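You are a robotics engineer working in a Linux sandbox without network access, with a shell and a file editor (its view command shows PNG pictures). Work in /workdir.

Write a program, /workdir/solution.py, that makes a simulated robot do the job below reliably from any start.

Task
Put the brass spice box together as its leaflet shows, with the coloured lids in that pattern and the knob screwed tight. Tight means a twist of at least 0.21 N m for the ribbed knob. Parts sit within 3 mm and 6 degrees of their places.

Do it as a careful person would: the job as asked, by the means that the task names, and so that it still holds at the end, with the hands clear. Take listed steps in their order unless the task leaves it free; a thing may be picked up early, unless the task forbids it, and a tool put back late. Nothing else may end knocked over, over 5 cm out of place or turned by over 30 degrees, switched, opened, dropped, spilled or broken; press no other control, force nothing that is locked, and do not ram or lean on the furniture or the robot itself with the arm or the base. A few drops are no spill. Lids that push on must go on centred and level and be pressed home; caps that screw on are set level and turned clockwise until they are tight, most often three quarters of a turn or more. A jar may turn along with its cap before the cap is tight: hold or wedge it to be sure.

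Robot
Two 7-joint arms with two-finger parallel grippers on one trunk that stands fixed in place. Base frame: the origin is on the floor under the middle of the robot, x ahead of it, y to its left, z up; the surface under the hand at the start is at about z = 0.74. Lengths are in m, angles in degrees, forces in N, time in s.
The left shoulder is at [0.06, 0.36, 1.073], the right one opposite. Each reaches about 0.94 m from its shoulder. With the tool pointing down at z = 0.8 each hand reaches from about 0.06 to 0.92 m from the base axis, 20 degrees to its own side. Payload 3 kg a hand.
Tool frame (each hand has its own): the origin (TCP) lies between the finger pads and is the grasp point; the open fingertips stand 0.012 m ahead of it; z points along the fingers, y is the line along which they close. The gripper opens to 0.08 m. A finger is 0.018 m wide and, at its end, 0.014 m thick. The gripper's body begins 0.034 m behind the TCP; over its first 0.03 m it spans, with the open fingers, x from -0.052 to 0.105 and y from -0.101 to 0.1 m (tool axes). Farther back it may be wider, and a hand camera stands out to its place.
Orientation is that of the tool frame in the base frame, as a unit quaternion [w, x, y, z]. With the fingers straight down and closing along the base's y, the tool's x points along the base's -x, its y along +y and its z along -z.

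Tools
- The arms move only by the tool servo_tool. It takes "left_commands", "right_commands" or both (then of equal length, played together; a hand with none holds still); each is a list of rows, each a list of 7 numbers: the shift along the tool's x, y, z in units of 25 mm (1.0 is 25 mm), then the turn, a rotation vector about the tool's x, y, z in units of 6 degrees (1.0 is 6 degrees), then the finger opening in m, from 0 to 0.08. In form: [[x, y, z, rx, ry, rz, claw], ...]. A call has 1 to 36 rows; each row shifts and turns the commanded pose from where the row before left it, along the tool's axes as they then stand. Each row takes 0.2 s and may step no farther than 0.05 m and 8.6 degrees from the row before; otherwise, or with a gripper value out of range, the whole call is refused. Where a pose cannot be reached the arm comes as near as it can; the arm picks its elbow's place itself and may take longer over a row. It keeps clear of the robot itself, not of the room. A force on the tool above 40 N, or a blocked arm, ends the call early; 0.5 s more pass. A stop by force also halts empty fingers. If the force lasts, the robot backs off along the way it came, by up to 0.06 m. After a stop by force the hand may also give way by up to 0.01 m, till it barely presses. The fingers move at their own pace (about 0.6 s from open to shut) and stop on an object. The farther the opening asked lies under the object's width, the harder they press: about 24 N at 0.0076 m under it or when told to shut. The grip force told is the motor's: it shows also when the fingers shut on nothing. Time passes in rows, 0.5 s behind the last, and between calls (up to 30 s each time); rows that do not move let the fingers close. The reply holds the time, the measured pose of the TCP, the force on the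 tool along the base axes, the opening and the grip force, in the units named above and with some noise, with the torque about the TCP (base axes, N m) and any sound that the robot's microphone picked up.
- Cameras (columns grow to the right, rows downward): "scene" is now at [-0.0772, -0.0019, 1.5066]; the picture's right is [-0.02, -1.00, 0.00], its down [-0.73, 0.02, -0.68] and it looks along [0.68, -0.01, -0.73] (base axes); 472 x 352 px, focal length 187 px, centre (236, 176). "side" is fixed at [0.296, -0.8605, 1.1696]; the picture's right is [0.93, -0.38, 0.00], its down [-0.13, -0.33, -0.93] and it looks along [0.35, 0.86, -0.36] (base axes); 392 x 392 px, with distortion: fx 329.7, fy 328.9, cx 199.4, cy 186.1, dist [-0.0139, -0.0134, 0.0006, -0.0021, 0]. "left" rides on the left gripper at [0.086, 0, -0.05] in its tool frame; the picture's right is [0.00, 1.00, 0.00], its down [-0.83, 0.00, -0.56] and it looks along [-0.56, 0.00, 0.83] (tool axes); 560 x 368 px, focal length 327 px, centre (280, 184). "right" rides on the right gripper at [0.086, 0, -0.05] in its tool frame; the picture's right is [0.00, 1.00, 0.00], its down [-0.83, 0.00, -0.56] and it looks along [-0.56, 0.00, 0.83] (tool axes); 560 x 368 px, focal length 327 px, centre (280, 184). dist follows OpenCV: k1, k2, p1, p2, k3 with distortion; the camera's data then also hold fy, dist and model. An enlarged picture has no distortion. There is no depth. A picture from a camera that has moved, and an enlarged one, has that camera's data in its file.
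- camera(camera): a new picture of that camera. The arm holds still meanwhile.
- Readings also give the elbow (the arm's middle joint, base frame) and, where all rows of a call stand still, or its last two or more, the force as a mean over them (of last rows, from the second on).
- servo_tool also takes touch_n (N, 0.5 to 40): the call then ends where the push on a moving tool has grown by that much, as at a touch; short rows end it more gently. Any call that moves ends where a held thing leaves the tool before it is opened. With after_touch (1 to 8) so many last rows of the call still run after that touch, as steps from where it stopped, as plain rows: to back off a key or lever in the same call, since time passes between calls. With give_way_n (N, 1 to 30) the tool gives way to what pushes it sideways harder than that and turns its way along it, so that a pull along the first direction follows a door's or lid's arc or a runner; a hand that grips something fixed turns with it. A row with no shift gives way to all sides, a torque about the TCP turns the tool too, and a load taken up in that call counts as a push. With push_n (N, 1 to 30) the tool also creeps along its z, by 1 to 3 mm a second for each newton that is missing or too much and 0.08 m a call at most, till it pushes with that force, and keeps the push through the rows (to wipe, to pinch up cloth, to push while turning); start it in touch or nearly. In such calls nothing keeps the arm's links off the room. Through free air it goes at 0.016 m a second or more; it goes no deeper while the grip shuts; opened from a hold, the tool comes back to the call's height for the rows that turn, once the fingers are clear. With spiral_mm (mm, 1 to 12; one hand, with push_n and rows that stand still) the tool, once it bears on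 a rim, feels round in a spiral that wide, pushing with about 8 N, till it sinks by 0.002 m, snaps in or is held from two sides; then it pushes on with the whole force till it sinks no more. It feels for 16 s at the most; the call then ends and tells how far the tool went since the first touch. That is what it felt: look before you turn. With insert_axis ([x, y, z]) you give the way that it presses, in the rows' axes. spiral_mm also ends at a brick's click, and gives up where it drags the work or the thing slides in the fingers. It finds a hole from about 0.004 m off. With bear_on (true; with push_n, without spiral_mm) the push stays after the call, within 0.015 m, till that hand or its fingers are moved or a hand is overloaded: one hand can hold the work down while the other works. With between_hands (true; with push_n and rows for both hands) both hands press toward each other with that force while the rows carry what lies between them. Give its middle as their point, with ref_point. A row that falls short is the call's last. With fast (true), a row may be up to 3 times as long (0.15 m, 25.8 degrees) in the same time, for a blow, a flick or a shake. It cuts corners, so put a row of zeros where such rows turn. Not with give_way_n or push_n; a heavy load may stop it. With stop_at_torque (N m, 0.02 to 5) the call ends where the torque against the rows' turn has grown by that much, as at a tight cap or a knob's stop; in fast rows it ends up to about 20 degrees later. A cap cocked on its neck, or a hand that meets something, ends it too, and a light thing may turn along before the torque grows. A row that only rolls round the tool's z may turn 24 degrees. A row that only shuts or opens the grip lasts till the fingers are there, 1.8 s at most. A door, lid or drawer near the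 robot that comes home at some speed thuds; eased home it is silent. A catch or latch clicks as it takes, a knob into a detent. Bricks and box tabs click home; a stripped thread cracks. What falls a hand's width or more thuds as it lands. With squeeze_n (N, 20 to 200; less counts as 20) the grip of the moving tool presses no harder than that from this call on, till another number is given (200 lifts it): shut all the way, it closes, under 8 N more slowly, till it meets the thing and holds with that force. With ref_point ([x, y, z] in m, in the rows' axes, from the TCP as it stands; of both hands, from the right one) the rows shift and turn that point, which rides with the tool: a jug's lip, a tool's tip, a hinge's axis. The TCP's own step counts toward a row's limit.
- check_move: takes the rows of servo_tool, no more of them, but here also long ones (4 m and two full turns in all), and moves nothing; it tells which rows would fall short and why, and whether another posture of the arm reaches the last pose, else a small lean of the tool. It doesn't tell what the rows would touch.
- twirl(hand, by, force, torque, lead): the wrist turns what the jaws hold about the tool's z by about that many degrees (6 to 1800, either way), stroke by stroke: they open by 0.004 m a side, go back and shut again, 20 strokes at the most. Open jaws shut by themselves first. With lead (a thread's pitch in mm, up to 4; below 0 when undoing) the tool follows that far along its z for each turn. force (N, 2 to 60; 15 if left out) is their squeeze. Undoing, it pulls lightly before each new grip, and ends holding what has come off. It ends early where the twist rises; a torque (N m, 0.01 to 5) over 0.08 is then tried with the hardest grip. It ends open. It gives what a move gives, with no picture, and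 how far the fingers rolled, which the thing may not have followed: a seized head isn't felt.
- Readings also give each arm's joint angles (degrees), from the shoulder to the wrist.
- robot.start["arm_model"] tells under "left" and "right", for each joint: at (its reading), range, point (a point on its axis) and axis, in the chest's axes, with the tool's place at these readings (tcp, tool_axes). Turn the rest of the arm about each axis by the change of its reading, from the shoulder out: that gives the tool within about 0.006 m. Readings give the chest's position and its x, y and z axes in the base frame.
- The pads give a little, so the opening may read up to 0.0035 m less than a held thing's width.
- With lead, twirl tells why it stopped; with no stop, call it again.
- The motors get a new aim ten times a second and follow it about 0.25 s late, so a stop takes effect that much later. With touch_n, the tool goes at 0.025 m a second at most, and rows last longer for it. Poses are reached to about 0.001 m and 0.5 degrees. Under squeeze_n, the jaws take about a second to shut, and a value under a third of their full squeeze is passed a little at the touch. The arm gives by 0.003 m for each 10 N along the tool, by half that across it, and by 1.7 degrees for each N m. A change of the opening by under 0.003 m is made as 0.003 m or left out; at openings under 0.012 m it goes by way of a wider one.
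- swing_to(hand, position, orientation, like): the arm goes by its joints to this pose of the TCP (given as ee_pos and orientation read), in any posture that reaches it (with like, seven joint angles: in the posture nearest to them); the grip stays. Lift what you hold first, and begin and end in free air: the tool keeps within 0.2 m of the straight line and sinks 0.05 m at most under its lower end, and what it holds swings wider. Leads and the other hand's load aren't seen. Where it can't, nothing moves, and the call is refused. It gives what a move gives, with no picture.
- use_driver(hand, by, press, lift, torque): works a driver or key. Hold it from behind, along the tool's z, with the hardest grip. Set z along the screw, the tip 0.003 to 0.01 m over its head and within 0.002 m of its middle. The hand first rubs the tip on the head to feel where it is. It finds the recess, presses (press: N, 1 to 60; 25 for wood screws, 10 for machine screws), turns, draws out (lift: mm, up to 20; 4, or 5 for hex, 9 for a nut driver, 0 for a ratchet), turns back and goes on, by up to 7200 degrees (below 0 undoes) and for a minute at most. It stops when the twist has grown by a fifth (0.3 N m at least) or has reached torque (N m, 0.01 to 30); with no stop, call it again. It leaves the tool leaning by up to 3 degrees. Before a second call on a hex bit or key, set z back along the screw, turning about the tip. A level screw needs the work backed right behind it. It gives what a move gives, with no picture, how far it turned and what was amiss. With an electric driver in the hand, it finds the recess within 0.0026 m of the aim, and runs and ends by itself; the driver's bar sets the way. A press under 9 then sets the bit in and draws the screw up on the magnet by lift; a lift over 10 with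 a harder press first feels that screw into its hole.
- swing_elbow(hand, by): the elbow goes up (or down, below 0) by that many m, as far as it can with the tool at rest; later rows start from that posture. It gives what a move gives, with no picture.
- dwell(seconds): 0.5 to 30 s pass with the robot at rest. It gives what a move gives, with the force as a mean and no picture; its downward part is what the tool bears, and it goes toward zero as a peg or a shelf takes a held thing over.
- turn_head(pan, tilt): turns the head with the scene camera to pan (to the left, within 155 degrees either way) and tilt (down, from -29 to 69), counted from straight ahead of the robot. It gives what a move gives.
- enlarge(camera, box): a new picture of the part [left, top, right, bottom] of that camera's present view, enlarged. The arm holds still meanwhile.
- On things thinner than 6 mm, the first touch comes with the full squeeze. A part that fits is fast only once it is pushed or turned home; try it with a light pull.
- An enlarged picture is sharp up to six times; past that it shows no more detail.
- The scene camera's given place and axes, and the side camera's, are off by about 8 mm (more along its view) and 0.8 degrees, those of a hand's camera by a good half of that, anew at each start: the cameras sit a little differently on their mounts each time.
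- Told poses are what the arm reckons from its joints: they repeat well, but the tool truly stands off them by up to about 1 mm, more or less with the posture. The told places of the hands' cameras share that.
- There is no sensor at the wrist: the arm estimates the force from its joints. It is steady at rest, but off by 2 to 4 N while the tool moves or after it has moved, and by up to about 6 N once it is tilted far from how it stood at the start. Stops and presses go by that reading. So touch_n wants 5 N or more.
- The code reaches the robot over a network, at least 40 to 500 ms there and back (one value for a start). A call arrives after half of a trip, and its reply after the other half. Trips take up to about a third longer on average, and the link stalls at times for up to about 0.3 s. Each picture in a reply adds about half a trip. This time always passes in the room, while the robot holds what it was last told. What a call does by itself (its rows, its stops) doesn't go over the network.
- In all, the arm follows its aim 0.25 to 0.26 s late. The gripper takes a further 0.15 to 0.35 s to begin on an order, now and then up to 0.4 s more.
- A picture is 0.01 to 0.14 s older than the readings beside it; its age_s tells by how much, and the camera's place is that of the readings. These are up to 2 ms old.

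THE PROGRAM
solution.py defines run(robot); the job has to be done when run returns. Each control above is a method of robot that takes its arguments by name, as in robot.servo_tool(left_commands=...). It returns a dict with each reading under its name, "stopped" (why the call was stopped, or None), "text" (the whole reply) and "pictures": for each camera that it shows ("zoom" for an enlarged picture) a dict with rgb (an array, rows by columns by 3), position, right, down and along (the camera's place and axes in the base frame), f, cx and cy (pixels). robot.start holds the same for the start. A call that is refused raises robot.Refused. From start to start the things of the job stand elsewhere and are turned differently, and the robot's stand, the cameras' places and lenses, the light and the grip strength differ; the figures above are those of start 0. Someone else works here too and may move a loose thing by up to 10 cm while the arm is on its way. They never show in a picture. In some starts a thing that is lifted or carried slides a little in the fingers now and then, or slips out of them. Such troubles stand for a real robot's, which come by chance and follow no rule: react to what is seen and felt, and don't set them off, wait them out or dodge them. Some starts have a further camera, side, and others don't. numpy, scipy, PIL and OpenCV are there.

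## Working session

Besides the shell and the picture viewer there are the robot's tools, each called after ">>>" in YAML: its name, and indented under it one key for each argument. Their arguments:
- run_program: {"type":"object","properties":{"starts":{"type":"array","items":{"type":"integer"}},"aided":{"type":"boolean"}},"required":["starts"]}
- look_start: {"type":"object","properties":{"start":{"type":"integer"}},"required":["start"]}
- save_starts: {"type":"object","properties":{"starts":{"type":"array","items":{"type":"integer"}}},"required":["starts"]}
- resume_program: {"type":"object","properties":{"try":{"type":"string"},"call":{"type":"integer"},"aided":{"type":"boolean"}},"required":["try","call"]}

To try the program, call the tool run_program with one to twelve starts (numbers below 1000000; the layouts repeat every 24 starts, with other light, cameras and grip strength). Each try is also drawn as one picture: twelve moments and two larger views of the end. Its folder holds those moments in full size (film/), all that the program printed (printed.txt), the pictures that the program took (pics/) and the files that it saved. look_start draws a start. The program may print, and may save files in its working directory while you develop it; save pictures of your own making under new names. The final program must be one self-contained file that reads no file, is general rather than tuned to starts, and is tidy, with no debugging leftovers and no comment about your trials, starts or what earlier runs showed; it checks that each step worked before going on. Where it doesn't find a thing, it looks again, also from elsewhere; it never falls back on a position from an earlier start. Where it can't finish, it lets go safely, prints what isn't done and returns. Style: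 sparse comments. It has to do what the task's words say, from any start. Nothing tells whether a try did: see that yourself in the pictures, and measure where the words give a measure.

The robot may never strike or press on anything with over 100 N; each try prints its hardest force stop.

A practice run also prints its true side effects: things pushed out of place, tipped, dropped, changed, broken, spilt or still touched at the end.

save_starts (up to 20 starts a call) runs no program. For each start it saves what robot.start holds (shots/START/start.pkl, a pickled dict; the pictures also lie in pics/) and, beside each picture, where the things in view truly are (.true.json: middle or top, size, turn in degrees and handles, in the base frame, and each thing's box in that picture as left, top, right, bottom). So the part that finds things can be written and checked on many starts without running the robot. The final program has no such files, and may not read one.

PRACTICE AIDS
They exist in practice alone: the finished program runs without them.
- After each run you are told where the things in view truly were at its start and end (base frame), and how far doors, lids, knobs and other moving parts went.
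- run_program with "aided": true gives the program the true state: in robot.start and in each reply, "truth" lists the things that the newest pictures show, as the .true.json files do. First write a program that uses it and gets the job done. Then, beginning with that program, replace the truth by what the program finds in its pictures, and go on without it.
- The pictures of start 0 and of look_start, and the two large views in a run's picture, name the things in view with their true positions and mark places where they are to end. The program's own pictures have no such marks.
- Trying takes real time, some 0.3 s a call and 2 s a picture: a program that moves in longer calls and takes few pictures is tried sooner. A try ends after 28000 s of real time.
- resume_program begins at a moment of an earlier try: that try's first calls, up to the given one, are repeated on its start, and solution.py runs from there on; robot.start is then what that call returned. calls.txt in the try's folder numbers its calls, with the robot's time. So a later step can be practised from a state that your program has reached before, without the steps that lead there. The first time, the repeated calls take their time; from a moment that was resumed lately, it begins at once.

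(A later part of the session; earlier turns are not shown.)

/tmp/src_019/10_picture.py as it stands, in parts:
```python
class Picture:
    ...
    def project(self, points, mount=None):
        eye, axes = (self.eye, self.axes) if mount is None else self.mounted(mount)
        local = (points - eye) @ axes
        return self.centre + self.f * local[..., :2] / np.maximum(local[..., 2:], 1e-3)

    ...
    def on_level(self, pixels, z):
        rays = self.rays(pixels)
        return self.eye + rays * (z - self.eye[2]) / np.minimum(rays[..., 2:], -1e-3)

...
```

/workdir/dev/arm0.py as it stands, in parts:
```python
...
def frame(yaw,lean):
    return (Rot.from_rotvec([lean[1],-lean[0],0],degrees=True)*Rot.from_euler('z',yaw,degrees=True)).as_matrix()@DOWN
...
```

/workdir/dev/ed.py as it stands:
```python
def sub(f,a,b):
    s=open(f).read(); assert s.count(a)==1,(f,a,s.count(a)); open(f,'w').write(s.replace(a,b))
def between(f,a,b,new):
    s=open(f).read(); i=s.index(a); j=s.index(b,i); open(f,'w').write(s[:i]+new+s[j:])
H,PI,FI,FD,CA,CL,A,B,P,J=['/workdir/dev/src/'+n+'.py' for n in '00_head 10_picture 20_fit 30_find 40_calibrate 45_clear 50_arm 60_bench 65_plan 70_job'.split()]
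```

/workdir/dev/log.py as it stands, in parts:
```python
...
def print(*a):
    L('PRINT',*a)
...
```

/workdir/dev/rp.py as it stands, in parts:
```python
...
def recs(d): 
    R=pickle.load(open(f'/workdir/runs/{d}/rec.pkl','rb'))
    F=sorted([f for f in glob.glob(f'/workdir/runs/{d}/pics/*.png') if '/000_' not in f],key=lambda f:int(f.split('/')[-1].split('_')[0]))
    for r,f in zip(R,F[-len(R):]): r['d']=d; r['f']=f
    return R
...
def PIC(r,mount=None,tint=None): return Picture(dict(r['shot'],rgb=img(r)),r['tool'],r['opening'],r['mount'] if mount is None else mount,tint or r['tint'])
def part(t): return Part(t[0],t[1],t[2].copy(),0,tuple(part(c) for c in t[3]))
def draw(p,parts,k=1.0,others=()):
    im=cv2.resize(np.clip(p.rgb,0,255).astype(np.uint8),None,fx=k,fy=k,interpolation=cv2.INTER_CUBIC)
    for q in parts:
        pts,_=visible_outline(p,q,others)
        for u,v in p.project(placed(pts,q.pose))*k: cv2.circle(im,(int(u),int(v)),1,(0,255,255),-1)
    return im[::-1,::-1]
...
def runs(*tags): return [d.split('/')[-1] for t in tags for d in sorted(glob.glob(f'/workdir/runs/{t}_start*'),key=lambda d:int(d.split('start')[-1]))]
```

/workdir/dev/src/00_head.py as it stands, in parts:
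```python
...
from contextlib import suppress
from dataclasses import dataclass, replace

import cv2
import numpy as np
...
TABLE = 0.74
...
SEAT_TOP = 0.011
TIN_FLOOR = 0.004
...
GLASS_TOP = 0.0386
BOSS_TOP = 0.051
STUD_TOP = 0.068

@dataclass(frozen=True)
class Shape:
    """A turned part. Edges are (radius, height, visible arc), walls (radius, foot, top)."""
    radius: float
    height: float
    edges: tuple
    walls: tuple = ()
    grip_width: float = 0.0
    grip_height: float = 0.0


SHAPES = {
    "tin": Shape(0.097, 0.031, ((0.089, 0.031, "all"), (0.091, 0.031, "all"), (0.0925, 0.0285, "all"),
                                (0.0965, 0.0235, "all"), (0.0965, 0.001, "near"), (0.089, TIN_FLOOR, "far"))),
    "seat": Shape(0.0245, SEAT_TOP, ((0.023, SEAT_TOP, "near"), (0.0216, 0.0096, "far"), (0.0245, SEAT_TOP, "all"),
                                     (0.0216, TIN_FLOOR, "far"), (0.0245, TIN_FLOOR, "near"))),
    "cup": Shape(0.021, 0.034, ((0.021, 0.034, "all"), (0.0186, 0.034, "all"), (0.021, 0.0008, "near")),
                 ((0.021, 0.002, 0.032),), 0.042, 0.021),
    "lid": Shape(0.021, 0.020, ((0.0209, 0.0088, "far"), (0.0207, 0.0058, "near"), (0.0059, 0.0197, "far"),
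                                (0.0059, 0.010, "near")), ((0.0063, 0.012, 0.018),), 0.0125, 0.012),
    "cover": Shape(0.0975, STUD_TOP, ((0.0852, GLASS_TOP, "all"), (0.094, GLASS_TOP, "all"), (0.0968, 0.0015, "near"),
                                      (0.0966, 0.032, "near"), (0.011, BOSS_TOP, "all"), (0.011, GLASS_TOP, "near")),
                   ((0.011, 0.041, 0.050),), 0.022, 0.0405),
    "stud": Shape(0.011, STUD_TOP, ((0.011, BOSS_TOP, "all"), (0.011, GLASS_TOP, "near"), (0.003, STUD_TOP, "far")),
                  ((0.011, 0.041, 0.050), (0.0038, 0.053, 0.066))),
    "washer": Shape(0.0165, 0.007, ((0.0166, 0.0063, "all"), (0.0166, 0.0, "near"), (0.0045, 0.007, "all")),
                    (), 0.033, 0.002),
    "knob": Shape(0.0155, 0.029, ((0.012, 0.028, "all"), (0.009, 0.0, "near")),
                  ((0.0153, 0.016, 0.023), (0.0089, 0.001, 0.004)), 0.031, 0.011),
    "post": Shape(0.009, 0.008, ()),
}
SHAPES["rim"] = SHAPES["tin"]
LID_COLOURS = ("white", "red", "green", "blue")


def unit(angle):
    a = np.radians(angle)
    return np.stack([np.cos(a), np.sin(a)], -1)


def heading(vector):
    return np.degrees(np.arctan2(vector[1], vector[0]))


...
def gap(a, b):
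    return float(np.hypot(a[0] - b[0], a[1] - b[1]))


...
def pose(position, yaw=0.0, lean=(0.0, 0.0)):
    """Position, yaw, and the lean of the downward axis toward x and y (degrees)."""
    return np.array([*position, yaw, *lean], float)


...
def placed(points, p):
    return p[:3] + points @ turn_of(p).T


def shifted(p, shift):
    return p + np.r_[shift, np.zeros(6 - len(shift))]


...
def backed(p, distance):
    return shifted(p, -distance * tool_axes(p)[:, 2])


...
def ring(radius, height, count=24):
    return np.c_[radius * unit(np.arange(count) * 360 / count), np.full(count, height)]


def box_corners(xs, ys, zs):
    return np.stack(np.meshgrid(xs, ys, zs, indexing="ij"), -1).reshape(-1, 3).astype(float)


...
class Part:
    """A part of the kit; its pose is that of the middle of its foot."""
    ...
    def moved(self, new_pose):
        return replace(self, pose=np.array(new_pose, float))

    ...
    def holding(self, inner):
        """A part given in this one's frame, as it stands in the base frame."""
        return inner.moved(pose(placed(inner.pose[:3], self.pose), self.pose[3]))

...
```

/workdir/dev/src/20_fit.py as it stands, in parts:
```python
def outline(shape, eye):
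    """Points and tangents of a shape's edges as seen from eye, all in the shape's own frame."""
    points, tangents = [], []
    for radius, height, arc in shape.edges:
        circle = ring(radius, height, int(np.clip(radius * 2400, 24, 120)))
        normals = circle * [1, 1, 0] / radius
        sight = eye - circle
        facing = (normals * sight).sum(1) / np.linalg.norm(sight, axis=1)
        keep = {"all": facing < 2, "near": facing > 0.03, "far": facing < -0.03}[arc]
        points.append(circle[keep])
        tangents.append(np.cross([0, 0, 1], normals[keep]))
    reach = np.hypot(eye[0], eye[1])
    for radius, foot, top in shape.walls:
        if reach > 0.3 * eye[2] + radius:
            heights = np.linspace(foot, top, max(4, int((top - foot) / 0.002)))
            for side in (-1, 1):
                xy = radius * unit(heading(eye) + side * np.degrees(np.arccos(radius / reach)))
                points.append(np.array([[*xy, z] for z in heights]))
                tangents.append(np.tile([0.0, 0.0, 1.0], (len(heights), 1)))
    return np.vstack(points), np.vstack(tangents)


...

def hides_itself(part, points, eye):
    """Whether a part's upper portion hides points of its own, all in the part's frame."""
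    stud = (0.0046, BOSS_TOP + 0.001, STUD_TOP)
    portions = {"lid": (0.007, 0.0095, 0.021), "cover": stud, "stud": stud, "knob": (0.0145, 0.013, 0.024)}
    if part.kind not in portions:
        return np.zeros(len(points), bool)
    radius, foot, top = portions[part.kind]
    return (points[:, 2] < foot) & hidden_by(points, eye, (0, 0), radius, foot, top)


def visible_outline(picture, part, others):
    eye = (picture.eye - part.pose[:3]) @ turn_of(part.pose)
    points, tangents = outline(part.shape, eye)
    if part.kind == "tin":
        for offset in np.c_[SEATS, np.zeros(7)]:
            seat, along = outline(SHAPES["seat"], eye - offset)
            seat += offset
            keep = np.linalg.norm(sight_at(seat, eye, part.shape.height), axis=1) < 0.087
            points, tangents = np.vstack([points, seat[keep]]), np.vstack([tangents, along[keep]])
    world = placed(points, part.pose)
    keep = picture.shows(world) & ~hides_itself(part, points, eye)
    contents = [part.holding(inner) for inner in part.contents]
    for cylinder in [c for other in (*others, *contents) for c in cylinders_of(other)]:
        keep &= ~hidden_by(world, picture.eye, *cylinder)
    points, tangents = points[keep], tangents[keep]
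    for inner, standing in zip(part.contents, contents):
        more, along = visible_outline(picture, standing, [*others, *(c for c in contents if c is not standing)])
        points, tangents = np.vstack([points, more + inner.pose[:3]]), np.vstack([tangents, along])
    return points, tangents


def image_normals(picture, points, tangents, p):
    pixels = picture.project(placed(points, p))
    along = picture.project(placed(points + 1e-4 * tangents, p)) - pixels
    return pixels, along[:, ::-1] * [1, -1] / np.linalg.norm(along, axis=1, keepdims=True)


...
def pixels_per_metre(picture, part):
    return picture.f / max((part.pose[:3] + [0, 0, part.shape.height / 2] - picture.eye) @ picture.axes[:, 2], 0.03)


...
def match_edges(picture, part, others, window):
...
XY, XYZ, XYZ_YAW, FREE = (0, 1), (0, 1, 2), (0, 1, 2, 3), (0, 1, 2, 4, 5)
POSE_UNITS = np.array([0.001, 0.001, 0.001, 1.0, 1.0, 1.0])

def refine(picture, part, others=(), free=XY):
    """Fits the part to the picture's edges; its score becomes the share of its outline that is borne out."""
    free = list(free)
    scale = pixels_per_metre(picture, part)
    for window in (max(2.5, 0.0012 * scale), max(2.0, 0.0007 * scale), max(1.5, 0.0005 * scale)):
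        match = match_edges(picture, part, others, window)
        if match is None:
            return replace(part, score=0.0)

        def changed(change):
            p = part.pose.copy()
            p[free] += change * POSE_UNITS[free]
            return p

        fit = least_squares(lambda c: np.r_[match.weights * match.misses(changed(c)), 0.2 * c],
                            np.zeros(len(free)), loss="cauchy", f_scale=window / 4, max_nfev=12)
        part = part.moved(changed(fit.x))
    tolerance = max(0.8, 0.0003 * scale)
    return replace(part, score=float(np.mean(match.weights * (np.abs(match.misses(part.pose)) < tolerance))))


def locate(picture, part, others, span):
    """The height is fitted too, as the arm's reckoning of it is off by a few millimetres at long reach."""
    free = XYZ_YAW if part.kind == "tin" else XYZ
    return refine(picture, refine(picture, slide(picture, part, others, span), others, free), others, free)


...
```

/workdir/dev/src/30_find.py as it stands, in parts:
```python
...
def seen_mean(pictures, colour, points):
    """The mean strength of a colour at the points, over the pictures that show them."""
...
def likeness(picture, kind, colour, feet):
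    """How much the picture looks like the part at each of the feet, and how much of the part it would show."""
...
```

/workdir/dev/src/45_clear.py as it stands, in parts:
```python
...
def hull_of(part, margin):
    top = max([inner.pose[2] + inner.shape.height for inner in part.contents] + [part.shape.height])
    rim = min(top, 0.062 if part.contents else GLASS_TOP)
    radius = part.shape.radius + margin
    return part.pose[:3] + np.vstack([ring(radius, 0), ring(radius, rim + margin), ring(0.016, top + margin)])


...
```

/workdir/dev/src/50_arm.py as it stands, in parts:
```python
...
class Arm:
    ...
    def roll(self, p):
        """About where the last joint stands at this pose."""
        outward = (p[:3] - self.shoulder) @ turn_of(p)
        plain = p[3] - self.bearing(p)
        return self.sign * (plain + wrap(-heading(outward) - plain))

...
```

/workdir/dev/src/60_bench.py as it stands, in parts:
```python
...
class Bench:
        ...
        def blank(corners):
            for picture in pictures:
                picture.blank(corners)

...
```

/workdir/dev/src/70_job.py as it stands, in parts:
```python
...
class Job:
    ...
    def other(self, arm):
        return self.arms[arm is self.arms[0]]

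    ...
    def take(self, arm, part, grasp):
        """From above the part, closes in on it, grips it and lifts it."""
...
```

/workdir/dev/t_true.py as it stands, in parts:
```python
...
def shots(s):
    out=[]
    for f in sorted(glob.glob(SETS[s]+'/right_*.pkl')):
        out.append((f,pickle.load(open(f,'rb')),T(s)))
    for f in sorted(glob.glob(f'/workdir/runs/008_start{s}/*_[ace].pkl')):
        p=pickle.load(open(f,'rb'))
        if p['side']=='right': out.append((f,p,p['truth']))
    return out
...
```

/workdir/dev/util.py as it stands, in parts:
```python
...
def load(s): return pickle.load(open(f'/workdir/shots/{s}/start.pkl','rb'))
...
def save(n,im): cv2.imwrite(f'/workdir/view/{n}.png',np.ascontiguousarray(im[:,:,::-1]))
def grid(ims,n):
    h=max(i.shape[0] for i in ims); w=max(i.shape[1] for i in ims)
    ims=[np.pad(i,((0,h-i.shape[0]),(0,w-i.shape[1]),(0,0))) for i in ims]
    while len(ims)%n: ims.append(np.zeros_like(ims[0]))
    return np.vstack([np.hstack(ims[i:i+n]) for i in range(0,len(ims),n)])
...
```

>>> run_program:
  starts: [2,5,12,21]
  aided: true

```text
start 2: the program ran to its end; ended at 461 s after 371 calls; force stops 0; side effects: none; picture: runs/021_start2/film.png
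truly, at the start (base frame, m): round spice tin middle [0.607, 0.1, 0.755], turned -90.0 degrees; spice cup middle [0.465, -0.032, 0.757], turned 80.0 degrees; spice cup middle [0.642, -0.077, 0.757], turned -115.0 degrees; spice cup middle [0.578, -0.23, 0.757], turned 91.0 degrees; spice cup middle [0.67, -0.25, 0.757], turned -140.0 degrees; spice cup middle [0.44, -0.2, 0.757], turned 147.0 degrees; spice cup middle [0.463, -0.277, 0.757], turned 53.0 degrees; spice cup middle [0.335, 0.002, 0.757], turned 99.0 degrees; white cup lid middle [0.751, 0.204, 0.75], turned -22.0 degrees; red cup lid middle [0.638, -0.165, 0.75], turned -117.0 degrees; green cup lid middle [0.772, 0.015, 0.75], turned 8.0 degrees; blue cup lid middle [0.443, 0.063, 0.75], turned 39.0 degrees; red cup lid middle [0.755, -0.122, 0.75], turned -76.0 degrees; green cup lid middle [0.778, -0.224, 0.75], turned -124.0 degrees; blue cup lid middle [0.74, -0.055, 0.75], turned -102.0 degrees; glazed cover middle [0.632, 0.346, 0.773], turned -89.0 degrees
truly, at the end (base frame, m): round spice tin middle [0.607, 0.1, 0.755], turned -90.0 degrees; spice cup middle [0.538, 0.1, 0.771], turned 90.0 degrees; spice cup middle [0.578, -0.081, 0.757], turned 170.0 degrees; spice cup middle [0.578, -0.23, 0.757], turned 91.0 degrees; spice cup middle [0.67, -0.25, 0.757], turned -140.0 degrees; spice cup middle [0.606, 0.044, 0.761], turned 176.0 degrees; spice cup middle [0.607, 0.1, 0.761], turned 134.0 degrees; spice cup middle [0.655, 0.072, 0.761], turned 160.0 degrees; white cup lid middle [0.44, 0.218, 0.75], turned -165.0 degrees; red cup lid middle [0.638, -0.165, 0.75], turned -117.0 degrees; green cup lid middle [0.772, 0.015, 0.75], turned 8.0 degrees; blue cup lid middle [0.473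, 0.078, 0.75], turned -45.0 degrees; red cup lid middle [0.755, -0.122, 0.75], turned -76.0 degrees; green cup lid middle [0.778, -0.224, 0.75], turned -124.0 degrees; blue cup lid middle [0.74, -0.055, 0.75], turned -102.0 degrees; glazed cover middle [0.632, 0.346, 0.773], turned -89.0 degrees

start 5: the program ran to its end; ended at 628 s after 498 calls; force stops 0; side effects: none; picture: runs/021_start5/film.png
truly, at the start (base frame, m): round spice tin middle [0.58, 0.008, 0.755], turned -83.0 degrees; spice cup middle [0.417, -0.062, 0.757], turned 146.0 degrees; spice cup middle [0.693, -0.145, 0.757], turned -171.0 degrees; spice cup middle [0.53, -0.265, 0.757], turned -19.0 degrees; spice cup middle [0.741, -0.053, 0.757], turned -73.0 degrees; spice cup middle [0.722, -0.262, 0.757], turned 126.0 degrees; spice cup middle [0.554, -0.351, 0.757], turned 85.0 degrees; spice cup middle [0.645, -0.276, 0.757], turned 102.0 degrees; white cup lid middle [0.909, -0.257, 0.75], turned -85.0 degrees; red cup lid middle [0.375, -0.24, 0.75], turned 159.0 degrees; green cup lid middle [0.552, -0.184, 0.75], turned -15.0 degrees; blue cup lid middle [0.76, 0.069, 0.75], turned 51.0 degrees; red cup lid middle [0.83, -0.277, 0.75], turned 24.0 degrees; green cup lid middle [0.667, -0.349, 0.75], turned -34.0 degrees; blue cup lid middle [0.761, -0.171, 0.75], turned 105.0 degrees; glazed cover middle [0.607, 0.245, 0.773], turned -90.0 degrees
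truly, at the end (base frame, m): round spice tin middle [0.58, 0.008, 0.755], turned -83.0 degrees; spice cup middle [0.58, 0.008, 0.761], turned 158.0 degrees; spice cup middle [0.528, 0.029, 0.761], turned -51.0 degrees; spice cup middle [0.587, -0.048, 0.761], turned 16.0 degrees; spice cup middle [0.572, 0.023, 0.795], turned -75.0 degrees; spice cup middle [0.572, 0.063, 0.761], turned -164.0 degrees; spice cup middle [0.631, -0.013, 0.761], turned 21.0 degrees; spice cup middle [0.624, 0.042, 0.761], turned 120.0 degrees; white cup lid middle [0.909, -0.257, 0.75], turned -85.0 degrees; red cup lid middle [0.557, 0.064, 0.788], turned 178.0 degrees; green cup lid middle [0.693, -0.277, 0.751], turned 42.0 degrees; blue cup lid middle [0.679, 0.121, 0.751], turned -106.0 degrees; red cup lid middle [0.83, -0.277, 0.75], turned 24.0 degrees; green cup lid middle [0.587, -0.021, 0.783], turned 8.0 degrees; blue cup lid middle [0.601, -0.257, 0.751], turned -85.0 degrees; glazed cover middle [0.609, 0.253, 0.773], turned -93.0 degrees

start 12: the program ran to its end; ended at 713 s after 460 calls; force stops 0; side effects: none; picture: runs/021_start12/film.png
truly, at the start (base frame, m): round spice tin middle [0.607, 0.0, 0.755], turned -90.0 degrees; spice cup middle [0.763, -0.164, 0.757], turned 52.0 degrees; spice cup middle [0.328, -0.149, 0.757], turned 168.0 degrees; spice cup middle [0.511, -0.21, 0.757], turned -125.0 degrees; spice cup middle [0.408, -0.379, 0.757], turned 72.0 degrees; spice cup middle [0.643, -0.242, 0.757], turned -52.0 degrees; spice cup middle [0.642, -0.326, 0.757], turned 76.0 degrees; spice cup middle [0.44, -0.11, 0.757], turned -171.0 degrees; white cup lid middle [0.758, -0.04, 0.75], turned 144.0 degrees;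 red cup lid middle [0.425, -0.006, 0.75], turned 14.0 degrees; green cup lid middle [0.712, -0.26, 0.75], turned -2.0 degrees; blue cup lid middle [0.77, 0.045, 0.75], turned -168.0 degrees; red cup lid middle [0.735, -0.342, 0.75], turned 56.0 degrees; green cup lid middle [0.838, -0.352, 0.75], turned 79.0 degrees; blue cup lid middle [0.674, -0.161, 0.75], turned 177.0 degrees; glazed cover middle [0.603, 0.239, 0.773], turned -88.0 degrees
truly, at the end (base frame, m): round spice tin middle [0.607, 0.0, 0.755], turned -90.0 degrees; spice cup middle [0.798, -0.198, 0.761], turned 53.0 degrees; spice cup middle [0.607, 0.0, 0.761], turned 179.0 degrees; spice cup middle [0.655, -0.028, 0.761], turned -178.0 degrees; spice cup middle [0.607, -0.055, 0.761], turned 120.0 degrees; spice cup middle [0.643, -0.242, 0.757], turned -52.0 degrees; spice cup middle [0.607, 0.056, 0.761], turned 140.0 degrees; spice cup middle [0.656, 0.028, 0.761], turned 160.0 degrees; white cup lid middle [0.753, -0.115, 0.751], turned -92.0 degrees; red cup lid middle [0.568, 0.031, 0.76], turned 4.0 degrees; green cup lid middle [0.713, 0.02, 0.761], turned -33.0 degrees; blue cup lid middle [0.565, 0.117, 0.75], turned 29.0 degrees; red cup lid middle [0.735, -0.342, 0.75], turned 56.0 degrees; green cup lid middle [0.838, -0.352, 0.75], turned 79.0 degrees; blue cup lid middle [0.605, -0.3, 0.75], turned -106.0 degrees; glazed cover middle [0.603, 0.239, 0.773], turned -88.0 degrees

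start 21: the program ran to its end; ended at 664 s after 447 calls; force stops 0; side effects: none; picture: runs/021_start21/film.png
truly, at the start (base frame, m): round spice tin middle [0.511, -0.108, 0.755], turned -178.0 degrees; spice cup middle [0.431, -0.257, 0.757], turned 96.0 degrees; spice cup middle [0.466, -0.389, 0.757], turned -23.0 degrees; spice cup middle [0.691, -0.41, 0.757], turned 60.0 degrees; spice cup middle [0.542, -0.32, 0.757], turned -66.0 degrees; spice cup middle [0.734, -0.296, 0.757], turned -160.0 degrees; spice cup middle [0.594, -0.423, 0.757], turned 94.0 degrees; spice cup middle [0.576, -0.249, 0.757], turned 168.0 degrees; white cup lid middle [0.677, 0.114, 0.75], turned -141.0 degrees; red cup lid middle [0.854, -0.321, 0.75], turned 135.0 degrees; green cup lid middle [0.9, -0.399, 0.75], turned -178.0 degrees; blue cup lid middle [0.782, -0.135, 0.75], turned -176.0 degrees; red cup lid middle [0.763, -0.395, 0.75], turned 70.0 degrees; green cup lid middle [0.682, -0.147, 0.75], turned -107.0 degrees; blue cup lid middle [0.654, -0.244, 0.75], turned 68.0 degrees; glazed cover middle [0.525, 0.128, 0.773], turned -93.0 degrees
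truly, at the end (base frame, m): round spice tin middle [0.511, -0.108, 0.755], turned -178.0 degrees; spice cup middle [0.51, -0.108, 0.761], turned 124.0 degrees; spice cup middle [0.484, -0.158, 0.761], turned 37.0 degrees; spice cup middle [0.691, -0.41, 0.757], turned 60.0 degrees; spice cup middle [0.541, -0.156, 0.761], turned 27.0 degrees; spice cup middle [0.455, -0.113, 0.768], turned -140.0 degrees; spice cup middle [0.594, -0.423, 0.757], turned 94.0 degrees; spice cup middle [0.545, -0.226, 0.757], turned -146.0 degrees; white cup lid middle [0.495, -0.096, 0.788], turned -166.0 degrees; red cup lid middle [0.854, -0.321, 0.75], turned 135.0 degrees; green cup lid middle [0.9, -0.399, 0.75], turned -178.0 degrees; blue cup lid middle [0.445, -0.072, 0.763], turned -148.0 degrees; red cup lid middle [0.763, -0.395, 0.75], turned 70.0 degrees; green cup lid middle [0.546, -0.329, 0.751], turned 179.0 degrees; blue cup lid middle [0.516, -0.283, 0.751], turned -55.0 degrees; glazed cover middle [0.525, 0.128, 0.773], turned -93.0 degrees
```

```bash
cd /workdir/dev; grep -hE "PRINT|Error" ../runs/021*/log.txt | cut -c1-110; cat > fl.py <<'E'
from rp import *
def cases(tag):
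    for d in runs(tag):
        R={r['n']:r for r in recs(d)}
        for what,kind,spot,ns,tin,loose in pickle.load(open(f'/workdir/runs/{d}/shots.pkl','rb')):
            yield d,what,kind,spot,[R[n] for n in ns],part(tin),[part(p) for p in loose]
def crop(p,im,c,h=90):
    u,v=p.project(c).astype(int); return cv2.copyMakeBorder(np.ascontiguousarray(im[::-1,::-1]),300,300,300,300,0)[300+v-h:300+v+h,300+u-h:300+u+h][::-1,::-1]
E
cat > t_a.py <<'E'
from fl import *
ims=[]
for d,what,kind,spot,rs,tin,loose in cases('021'):
    key={'cup':'spice cup','lid':'lid'}.get(kind,'zz')
    T=[t for t in rs[-1]['truth'] if key in t['name'] and gap(t['centre'],spot)<0.1] if rs else []
    print(d[9:],what,kind,len(rs),[(round(gap(t['centre'],spot)*1000),t['tilt']) for t in T if what=='table' and gap(t['centre'],spot)<0.06 or t['tilt']>1],end=' | ')
    if rs and what=='table':
        p=PIC(rs[1]); ims.append(cv2.resize(crop(p,draw(p,[]),spot,130),(200,200),interpolation=cv2.INTER_AREA))
print(rs[-1]['truth'][1])
save('a',grid(ims,7))
E
python t_a.py
```

```text
[112 184s] PRINT the cup slipped out of the fingers
[360 560s] PRINT TypeError('cannot unpack non-iterable NoneType object')
[377 588s] PRINT Mishap('the cup slipped out of the fingers')
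[224 284s] PRINT Mishap('the left arm fell short: stopped in row 19 (left hand): the arm was blocked (forearm 
[296 364s] PRINT Mishap('the left arm fell short: stopped in row 19 (left hand): the arm was blocked (forearm 
IndexError: list index out of range
[294 422s] PRINT Mishap('the right hand finds no clear way')
[370 462s] PRINT Mishap('the left arm fell short: stopped in row 25 (left hand): the arm was blocked (forearm 
2 table cup 3 [(22, 180)] | 2 table lid 3 [(38, 0)] | 2 table knob 3 [] | 2 table washer 3 [] | 2 tin cup 3 [(68, 108)] | 5 table lid 3 [] | 5 table lid 3 [] | 5 table knob 3 [] | 5 table lid 3 [(95, 144), (3, 144)] | 5 tin cup 3 [] | 5 tin lid 3 [] | 5 tin lid 3 [(29, 71)] | 12 table lid 3 [] | 12 table lid 3 [] | 12 table knob 3 [] | 12 table lid 3 [] | 12 tin lid 3 [(50, 29)] | 12 tin lid 3 [(50, 29)] | 21 table cup 3 [(37, 180)] | 21 table lid 3 [(83, 144)] | 21 table lid 3 [] | 21 table knob 3 [] | 21 table washer 3 [] | 21 tin cup 3 [(56, 25)] | 21 tin lid 3 [(75, 47)] | 21 tin lid 3 [(75, 47)] | {'name': 'spice cup', 'centre': [0.51, -0.108, 0.761], 'size': [0.042, 0.042, 0.034], 'yaw': 124.0, 'tilt': 0, 'foot_top_z': [0.744, 0.778]}
```

View /workdir/view/a.png

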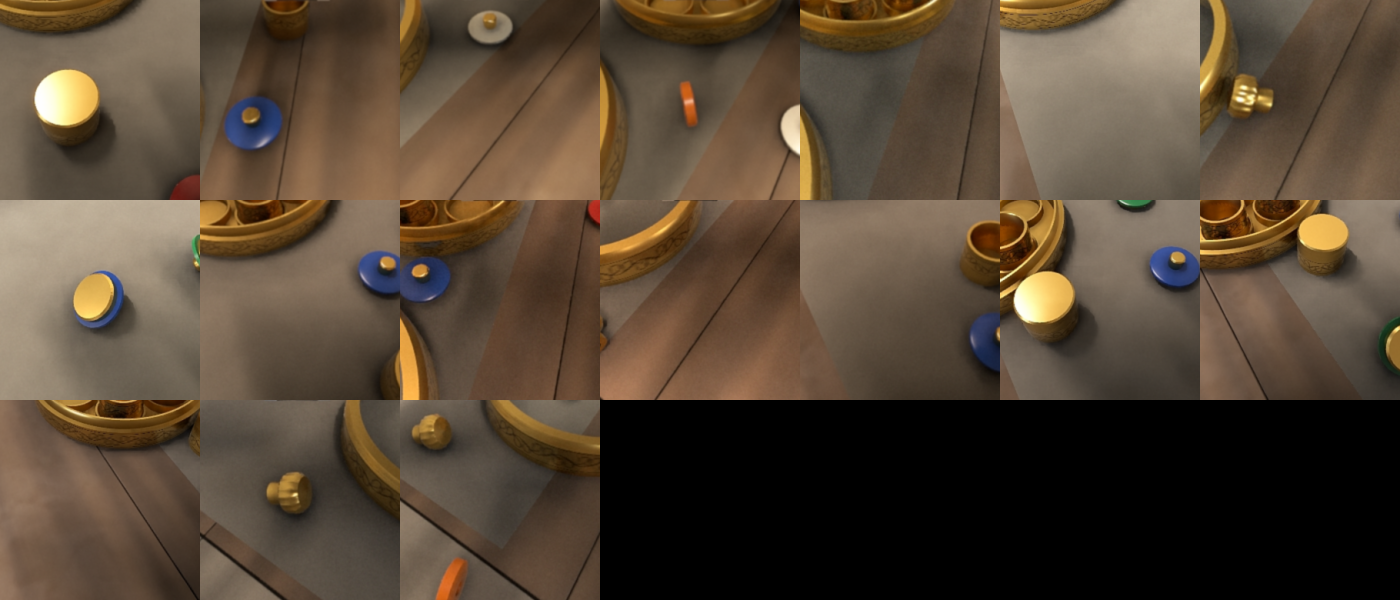

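```bash
cd /workdir/dev; grep -B1 -h "PRINT Mishap('the left" ../runs/021*/log.txt | grep -v PRINT | cut -c1-190; grep -h -B9 IndexError ../runs/021*/log.txt | tail -8 | cut -c1-160; cat > t_a.py <<'E'
from fl import *
ims=[]
for d,what,kind,spot,rs,tin,loose in cases('021'):
    if rs and what=='tin':
        p=PIC(rs[1]); ims.append(cv2.resize(crop(p,draw(p,[]),spot,170),(280,280),interpolation=cv2.INTER_AREA))
    if (d[9:],kind) in(('5','knob'),('21','knob')):
        for r in rs[:2]:
            p=PIC(r); c=p.on_level(np.array([0,0.]),0.755); m=p.colours['brass']; 
            g=box_corners(np.arange(-.06,.06,.003),np.arange(-.06,.06,.003),[0])+spot; k=likeness(p,'knob','brass',g-[0,0,0.022])[0].argmax()
            ims.append(cv2.resize(crop(p,draw(p,[]),g[k]+[0,0,0],50),(280,280),interpolation=cv2.INTER_CUBIC))
save('a',grid(ims,5))
E
python t_a.py
```

```text
[224 284s]     l {} (0.5879 0.2287 0.8261 -115.1 58.5 39.5) F [-0.5, -1.6, 0.1] tz 0.05 op 0.0113 | stopped in row 19 (left hand): the arm was blocked (forearm on something outside); the com
--
[296 364s]     l {} (0.5208 0.2369 0.8272 -115.2 57.8 41.0) F [-0.7, -1.2, 0.3] tz -0.05 op 0.0105 | stopped in row 19 (left hand): the arm was blocked (forearm on something outside); the co
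--
[370 462s]     l {} (0.5139 0.2934 0.8521 -133.1 65.3 36.4) F [0.4, -1.6, 1.3] tz 0.23 op 0.03 | stopped in row 25 (left hand): the arm was blocked (forearm on something outside); the com
       ~~~~~~~~^^^^^^^^^^^^^^^^^^^^^^^^^^^^^^^^^^^^^^^^^^^^^
  File "solution.py", line 1498, in g
    if before: L(before(self,*a))
                 ~~~~~~^^^^^^^^^
  File "solution.py", line 1503, in <lambda>
    wrap_(Job,'pick',lambda s,p:f"PICK {p.arm.side} {p.part} {r4(p.part.pose)} n{len(p.grasps)} {r4(p.grasps[0])} room {s.bench.room(hand_points(wide_opening(p.
                                                                                                    ~~~~~~~~^^^
IndexError: list index out of range
```

View /workdir/view/a.png

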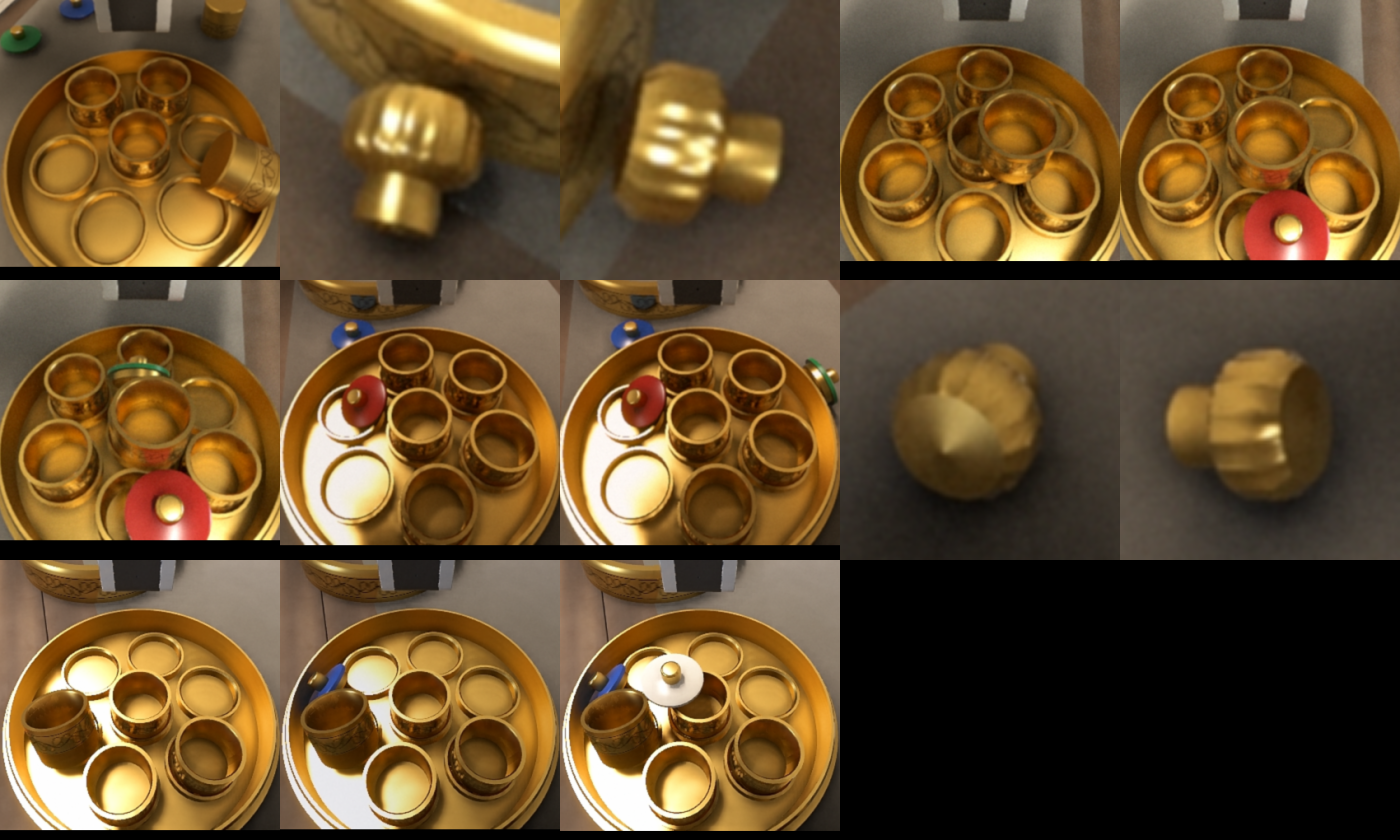

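```bash
cd /workdir/dev; python - <<'E'
from ed import *
between(H,"@dataclass(frozen=True)\nclass Shape","LID_COLOURS",'''@dataclass(frozen=True)
class Shape:
    """A turned part. Its profile is (radius, height), edges (radius, height, arc), walls (radius, foot, top)."""
    profile: tuple
    edges: tuple = ()
    walls: tuple = ()
    grip_width: float = 0.0
    grip_height: float = 0.0

    @cached_property
    def radius(self):
        return max(radius for radius, _ in self.profile)

    @property
    def height(self):
        return self.profile[-1][1]

    @property
    def waist(self):
        return np.mean([height for radius, height in self.profile if radius == self.radius])

    def depth(self, height, lean):
        """How far the part hangs below a point of its axis when it leans."""
        cos, sin = unit(abs(lean))
        return max(radius * sin + (height - z) * cos for radius, z in self.profile)


STUD = ((0.011, GLASS_TOP), (0.011, BOSS_TOP), (0.0046, BOSS_TOP), (0.0046, STUD_TOP))
SHAPES = {
    "tin": Shape(((0.097, 0.0), (0.097, 0.031)),
                 ((0.089, 0.031, "all"), (0.091, 0.031, "all"), (0.0925, 0.0285, "all"), (0.0965, 0.0235, "all"),
                  (0.0965, 0.001, "near"), (0.089, TIN_FLOOR, "far"))),
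    "seat": Shape(((0.0245, 0.0), (0.0245, SEAT_TOP)),
                  ((0.023, SEAT_TOP, "near"), (0.0216, 0.0096, "far"), (0.0245, SEAT_TOP, "all"),
                   (0.0216, TIN_FLOOR, "far"), (0.0245, TIN_FLOOR, "near"))),
    "cup": Shape(((0.021, 0.0), (0.021, 0.034)),
                 ((0.021, 0.034, "all"), (0.0186, 0.034, "all"), (0.021, 0.0008, "near")),
                 ((0.021, 0.002, 0.032),), 0.042, 0.021),
    "lid": Shape(((0.018, 0.0), (0.018, 0.0055), (0.021, 0.0055), (0.021, 0.0088), (0.0063, 0.0098), (0.0063, 0.020)),
                 ((0.0209, 0.0088, "far"), (0.0207, 0.0058, "near"), (0.0059, 0.0197, "far"), (0.0059, 0.010, "near"),
                  (0.0176, 0.0002, "under")), ((0.0063, 0.012, 0.018),), 0.0125, 0.012),
    "cover": Shape(((0.0975, 0.0), (0.0975, GLASS_TOP), *STUD),
                   ((0.0852, GLASS_TOP, "all"), (0.094, GLASS_TOP, "all"), (0.0968, 0.0015, "near"),
                    (0.0966, 0.032, "near"), (0.011, BOSS_TOP, "all"), (0.011, GLASS_TOP, "near")),
                   ((0.011, 0.041, 0.050),), 0.022, 0.0405),
    "stud": Shape(STUD, ((0.011, BOSS_TOP, "all"), (0.011, GLASS_TOP, "near"), (0.003, STUD_TOP, "far")),
                  ((0.011, 0.041, 0.050), (0.0038, 0.053, 0.066))),
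    "washer": Shape(((0.0166, 0.0), (0.0166, 0.007)),
                    ((0.0166, 0.0063, "all"), (0.0166, 0.0, "near"), (0.0045, 0.007, "all"), (0.0045, 0.0, "under")),
                    (), 0.033, 0.002),
    "knob": Shape(((0.009, 0.0), (0.009, 0.010), (0.012, 0.010), (0.0155, 0.016), (0.0155, 0.023), (0.012, 0.028)),
                  ((0.012, 0.028, "all"), (0.009, 0.0, "near"), (0.012, 0.010, "under")),
                  ((0.0153, 0.016, 0.023), (0.0089, 0.001, 0.008)), 0.031, 0.011),
    "post": Shape(((0.009, 0.0), (0.009, 0.008))),
}
SHAPES["rim"] = SHAPES["tin"]
SHAPES["upturned lid"] = replace(SHAPES["lid"], grip_width=0.042)
''')
sub(H,"from dataclasses import dataclass, replace\n","from dataclasses import dataclass, replace\nfrom functools import cached_property\n")
sub(FI,'''        keep = {"all": facing < 2, "near": facing > 0.03, "far": facing < -0.03}[arc]
''','''        if eye[2] > height:
            keep = {"all": facing < 2, "near": facing > 0.03, "far": facing < -0.03, "under": facing > 2}[arc]
        else:
            keep = facing > 0.03 if arc == "far" else facing < 2
''')
sub(FI,"0.3 * eye[2] + radius","0.3 * abs(eye[2]) + radius")
between(FI,"def hides_itself","def visible_outline",'''def hides_itself(part, points, eye):
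    """Whether a solid part hides points of its own, all in the part's frame."""
    if part.kind in ("tin", "rim", "cover"):
        return np.zeros(len(points), bool)
    rays = (eye - points) / np.linalg.norm(eye - points, axis=1, keepdims=True)
    x, y, z = np.moveaxis(points + np.arange(0.003, 0.03, 0.0015)[:, None, None] * rays, -1, 0)
    radii, heights = np.transpose(part.shape.profile)
    return (np.hypot(x, y) < np.interp(z, heights, radii, left=0, right=0) - 0.0002).any(0)


''')
between(FI,"def refine(","def locate(",'''def refine_jointly(pictures, part, others, free):
    """Fits the part to the pictures' edges; its score becomes the share of its outline that is borne out."""
    def changed(change):
        p = part.pose.copy()
        p[list(free)] += change * POSE_UNITS[list(free)]
        return p

    def misses(change):
        return np.concatenate([match.weights * match.misses(changed(change)) for match in matches] + [0.2 * change])

    scale = pixels_per_metre(pictures[0], part)
    for window in (max(2.5, 0.0012 * scale), max(2.0, 0.0007 * scale), max(1.5, 0.0005 * scale)):
        matches = [match for picture in pictures if (match := match_edges(picture, part, others, window))]
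        if not matches:
            return replace(part, score=0.0)
        fit = least_squares(misses, np.zeros(len(free)), loss="cauchy", f_scale=window / 4, max_nfev=12)
        part = part.moved(changed(fit.x))
    tolerance = max(0.8, 0.0003 * scale)
    borne = np.concatenate([match.weights * (np.abs(match.misses(part.pose)) < tolerance) for match in matches])
    return replace(part, score=float(borne.mean()) * len(matches) / len(pictures))


def refine(picture, part, others=(), free=XY):
    return refine_jointly([picture], part, others, free)


''')
open('/workdir/dev/src/35_fallen.py','w').write('''def edge_maps(picture, known):
    """For each of eight directions, how clear an edge lies nearby that no known part accounts for."""
    unexplained = picture.clear.copy()
    for part in known:
        points, tangents = visible_outline(picture, part, [other for other in known if other is not part])
        for ends in picture.project(placed(points[:, None] + np.array([-0.003, 0.003])[:, None] * tangents[:, None],
                                           part.pose)):
            cv2.line(unexplained, *ends.astype(int).tolist(), 0.3, 3)
    down, right = np.gradient(picture.rgb, axis=(0, 1))
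    strengths = np.array([np.linalg.norm(x * right + y * down, axis=2) for x, y in unit(np.arange(8) * 22.5)])
    strengths = np.maximum(strengths - np.roll(strengths, 4, 0), 0)
    strengths = (unexplained * strengths / (strengths + 10)).astype(np.float32)
    return np.array([cv2.GaussianBlur(cv2.dilate(strength, np.ones((3, 3))), (0, 0), 1.5) for strength in strengths])


def edge_merit(picture, maps, part, shifts):
    points, tangents = visible_outline(picture, part, ())
    pixels, normals = image_normals(picture, points[::2], tangents[::2], part.pose)
    middle = placed(np.array([0, 0, part.shape.height / 2]), part.pose)
    moves = np.round(picture.project(middle + shifts) - picture.project(middle)).astype(int)
    _, height, width = maps.shape
    directions = np.round(heading(normals.T) / 22.5).astype(int) % 8
    starts = directions * height * width + pixels.astype(int) @ [1, width]
    return maps.take(starts[:, None] + moves @ [1, width], mode="clip").sum(0) / (len(starts) + 10)


def leans_to_try():
    for lean in range(0, 181, 18):
        count = int(20 * np.sin(np.radians(lean))) + 1
        yield from lean * unit(np.arange(count) * 360 / count)


def find_fallen(pictures, missing, spots, known):
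    """Searches for a part in any attitude, with its lowest point level with one of the spots."""
    shape, maps, trials = missing.shape, [edge_maps(picture, known) for picture in pictures], []
    cells = np.unique((spots - spots.min(0)) // 0.045, axis=0, return_inverse=True)[1].ravel()
    for cell, lean in itertools.product(range(cells.max() + 1), leans_to_try()):
        middles = spots[cells == cell] + [0, 0, shape.depth(shape.height / 2, np.hypot(*lean))]
        part = missing.moved(backed(pose(middles.mean(0), 0, lean), -shape.height / 2))
        shifts = middles - middles.mean(0)
        merit = sum(edge_merit(picture, edges, part, shifts) for picture, edges in zip(pictures, maps))
        trials.append(replace(part, pose=shifted(part.pose, shifts[merit.argmax()]), score=merit.max()))
    trials = sorted(trials, key=lambda part: -part.score)[:24]
    for keep in (12, 6, 3, 1):
        trials = [refine_jointly(pictures, part, known, FREE) for part in trials]
        trials = sorted(trials, key=lambda part: -part.score * is_apart(part, known))[:keep]
    return trials[0]


def middle_of(part):
    return placed(np.array([0, 0, part.shape.height / 2]), part.pose)


def is_apart(part, others):
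    small = [other for other in others if other.shape.radius < 0.05]
    return all(np.linalg.norm(middle_of(part) - middle_of(other)) > 0.012 for other in small)


''')
E
cat > t_f1.py <<'E'
from fl import *
sel=sys.argv[1]; ims=[]
for d,what,kind,spot,rs,tin,loose in cases('021'):
    if what!=sel or len(rs)<3: continue
    ps=[PIC(r) for r in rs]; t=time.time()
    known=[replace(tin,contents=())]+[tin.holding(c) for c in tin.contents]+[q for q in loose if gap(q.xy,spot)>0.01]
    if what=='table':
        g=box_corners(np.arange(-.08,.08,.004),np.arange(-.08,.08,.004),[0])+spot
        qs=[PIC(r) for r in rs]
        for p in qs:
            for k in known:
                if k.kind in('tin','cover'): p.blank(hull_of(k,0.003))
        v,seen=seen_mean(qs,{'lid':'any','washer':'orange'}.get(kind,'brass'),g[:,None]+ring(0.008,0,6)); v=v.mean(1)*seen.all(1)
        if v.max()<0.6: continue
        c=g[v>v.max()-0.05]; c=c[np.linalg.norm(c-c[np.argmin(np.linalg.norm(c-spot,axis=1))],axis=1)<0.03].mean(0); line=np.arange(-0.02,0.021,0.002); spots=box_corners(line+c[0],line+c[1],[TABLE])
    else:
        line=np.arange(-0.08,0.081,0.0025); spots=box_corners(line,line,TABLE+np.arange(0.004,0.04,0.003)); spots=spots[np.hypot(*spots[:,:2].T)<0.08]+[*tin.xy,0]
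    q=find_fallen(ps,Part(kind,'',pose(spot)),spots,known); m=middle_of(q)
    T=min(rs[-1]['truth'],key=lambda t:np.linalg.norm(m-t['centre']))
    print(d[9:],kind,f"s{q.score:.2f} lean {np.hypot(*q.pose[4:]):.0f} low {(m[2]-q.shape.depth(q.shape.height/2,np.hypot(*q.pose[4:]))-TABLE)*1000:.1f} {time.time()-t:.0f}s",'' if kind in('knob','washer') else (T['name'],T['tilt'],np.round((m-T['centre'])*1000)))
    ims.append(cv2.resize(crop(ps[1],draw(ps[1],[q],1,known),m,65),(200,200),interpolation=cv2.INTER_CUBIC))
save(sel,grid(ims,7))
E
python t_f1.py table > /tmp/o1 & python t_f1.py tin > /tmp/o2; wait; cat /tmp/o1 /tmp/o2; python -c "
from util import *
save('a',grid([cv2.imread('/workdir/view/'+n+'.png')[:,:,::-1] for n in('table','tin')],1))"
```

```text
2 cup s0.65 lean 180 low -0.5 3s ('spice cup', 180, array([-0., -0., -0.]))
2 lid s0.81 lean 1 low -0.4 3s ('blue cup lid', 0, array([-1.,  0., -0.]))
2 washer s0.74 lean 90 low -2.6 2s 
5 knob s0.42 lean 176 low -2.3 3s 
5 lid s0.63 lean 149 low -2.8 3s ('blue cup lid', 144, array([ 1., -1., -2.]))
12 lid s0.00 lean 144 low 0.0 1s ('spice cup', 0, array([-5., -5., -5.]))
12 lid s0.84 lean 0 low -0.6 3s ('blue cup lid', 0, array([ 0., -1., -0.]))
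12 knob s0.73 lean 89 low -0.6 2s 
12 lid s0.68 lean 0 low -0.3 3s ('blue cup lid', 0, array([-0., -0., -0.]))
21 cup s0.74 lean 180 low -0.8 3s ('spice cup', 180, array([-1.,  1., -1.]))
21 lid s0.33 lean 147 low 0.7 3s ('spice cup', 180, array([-9.,  8., -4.]))
21 knob s0.75 lean 66 low -0.9 3s 
21 washer s0.81 lean 89 low -1.8 2s 
2 cup s0.48 lean 71 low 5.4 9s ('spice cup', 108, array([-1.,  0., -0.]))
5 cup s0.74 lean 180 low 38.0 9s ('spice cup', 0, array([-0., -1., -0.]))
5 lid s0.34 lean 19 low 20.3 8s ('spice cup', 0, array([ 1., -3., 15.]))
5 lid s0.37 lean 36 low 29.3 9s ('red cup lid', 0, array([ 0., -3., -0.]))
12 lid s0.67 lean 28 low 2.2 8s ('red cup lid', 29, array([ 1., -1., -1.]))
12 lid s0.53 lean 31 low 1.9 8s ('red cup lid', 29, array([ 0., -1., -0.]))
21 cup s0.91 lean 25 low 3.7 9s ('spice cup', 25, array([ 1., -0., -0.]))
21 lid s0.55 lean 30 low 29.1 9s ('spice cup', 23, array([-0.,  7., 19.]))
21 lid s0.87 lean 0 low 38.1 9s ('white cup lid', 0, array([ 0., -0.,  0.]))
```

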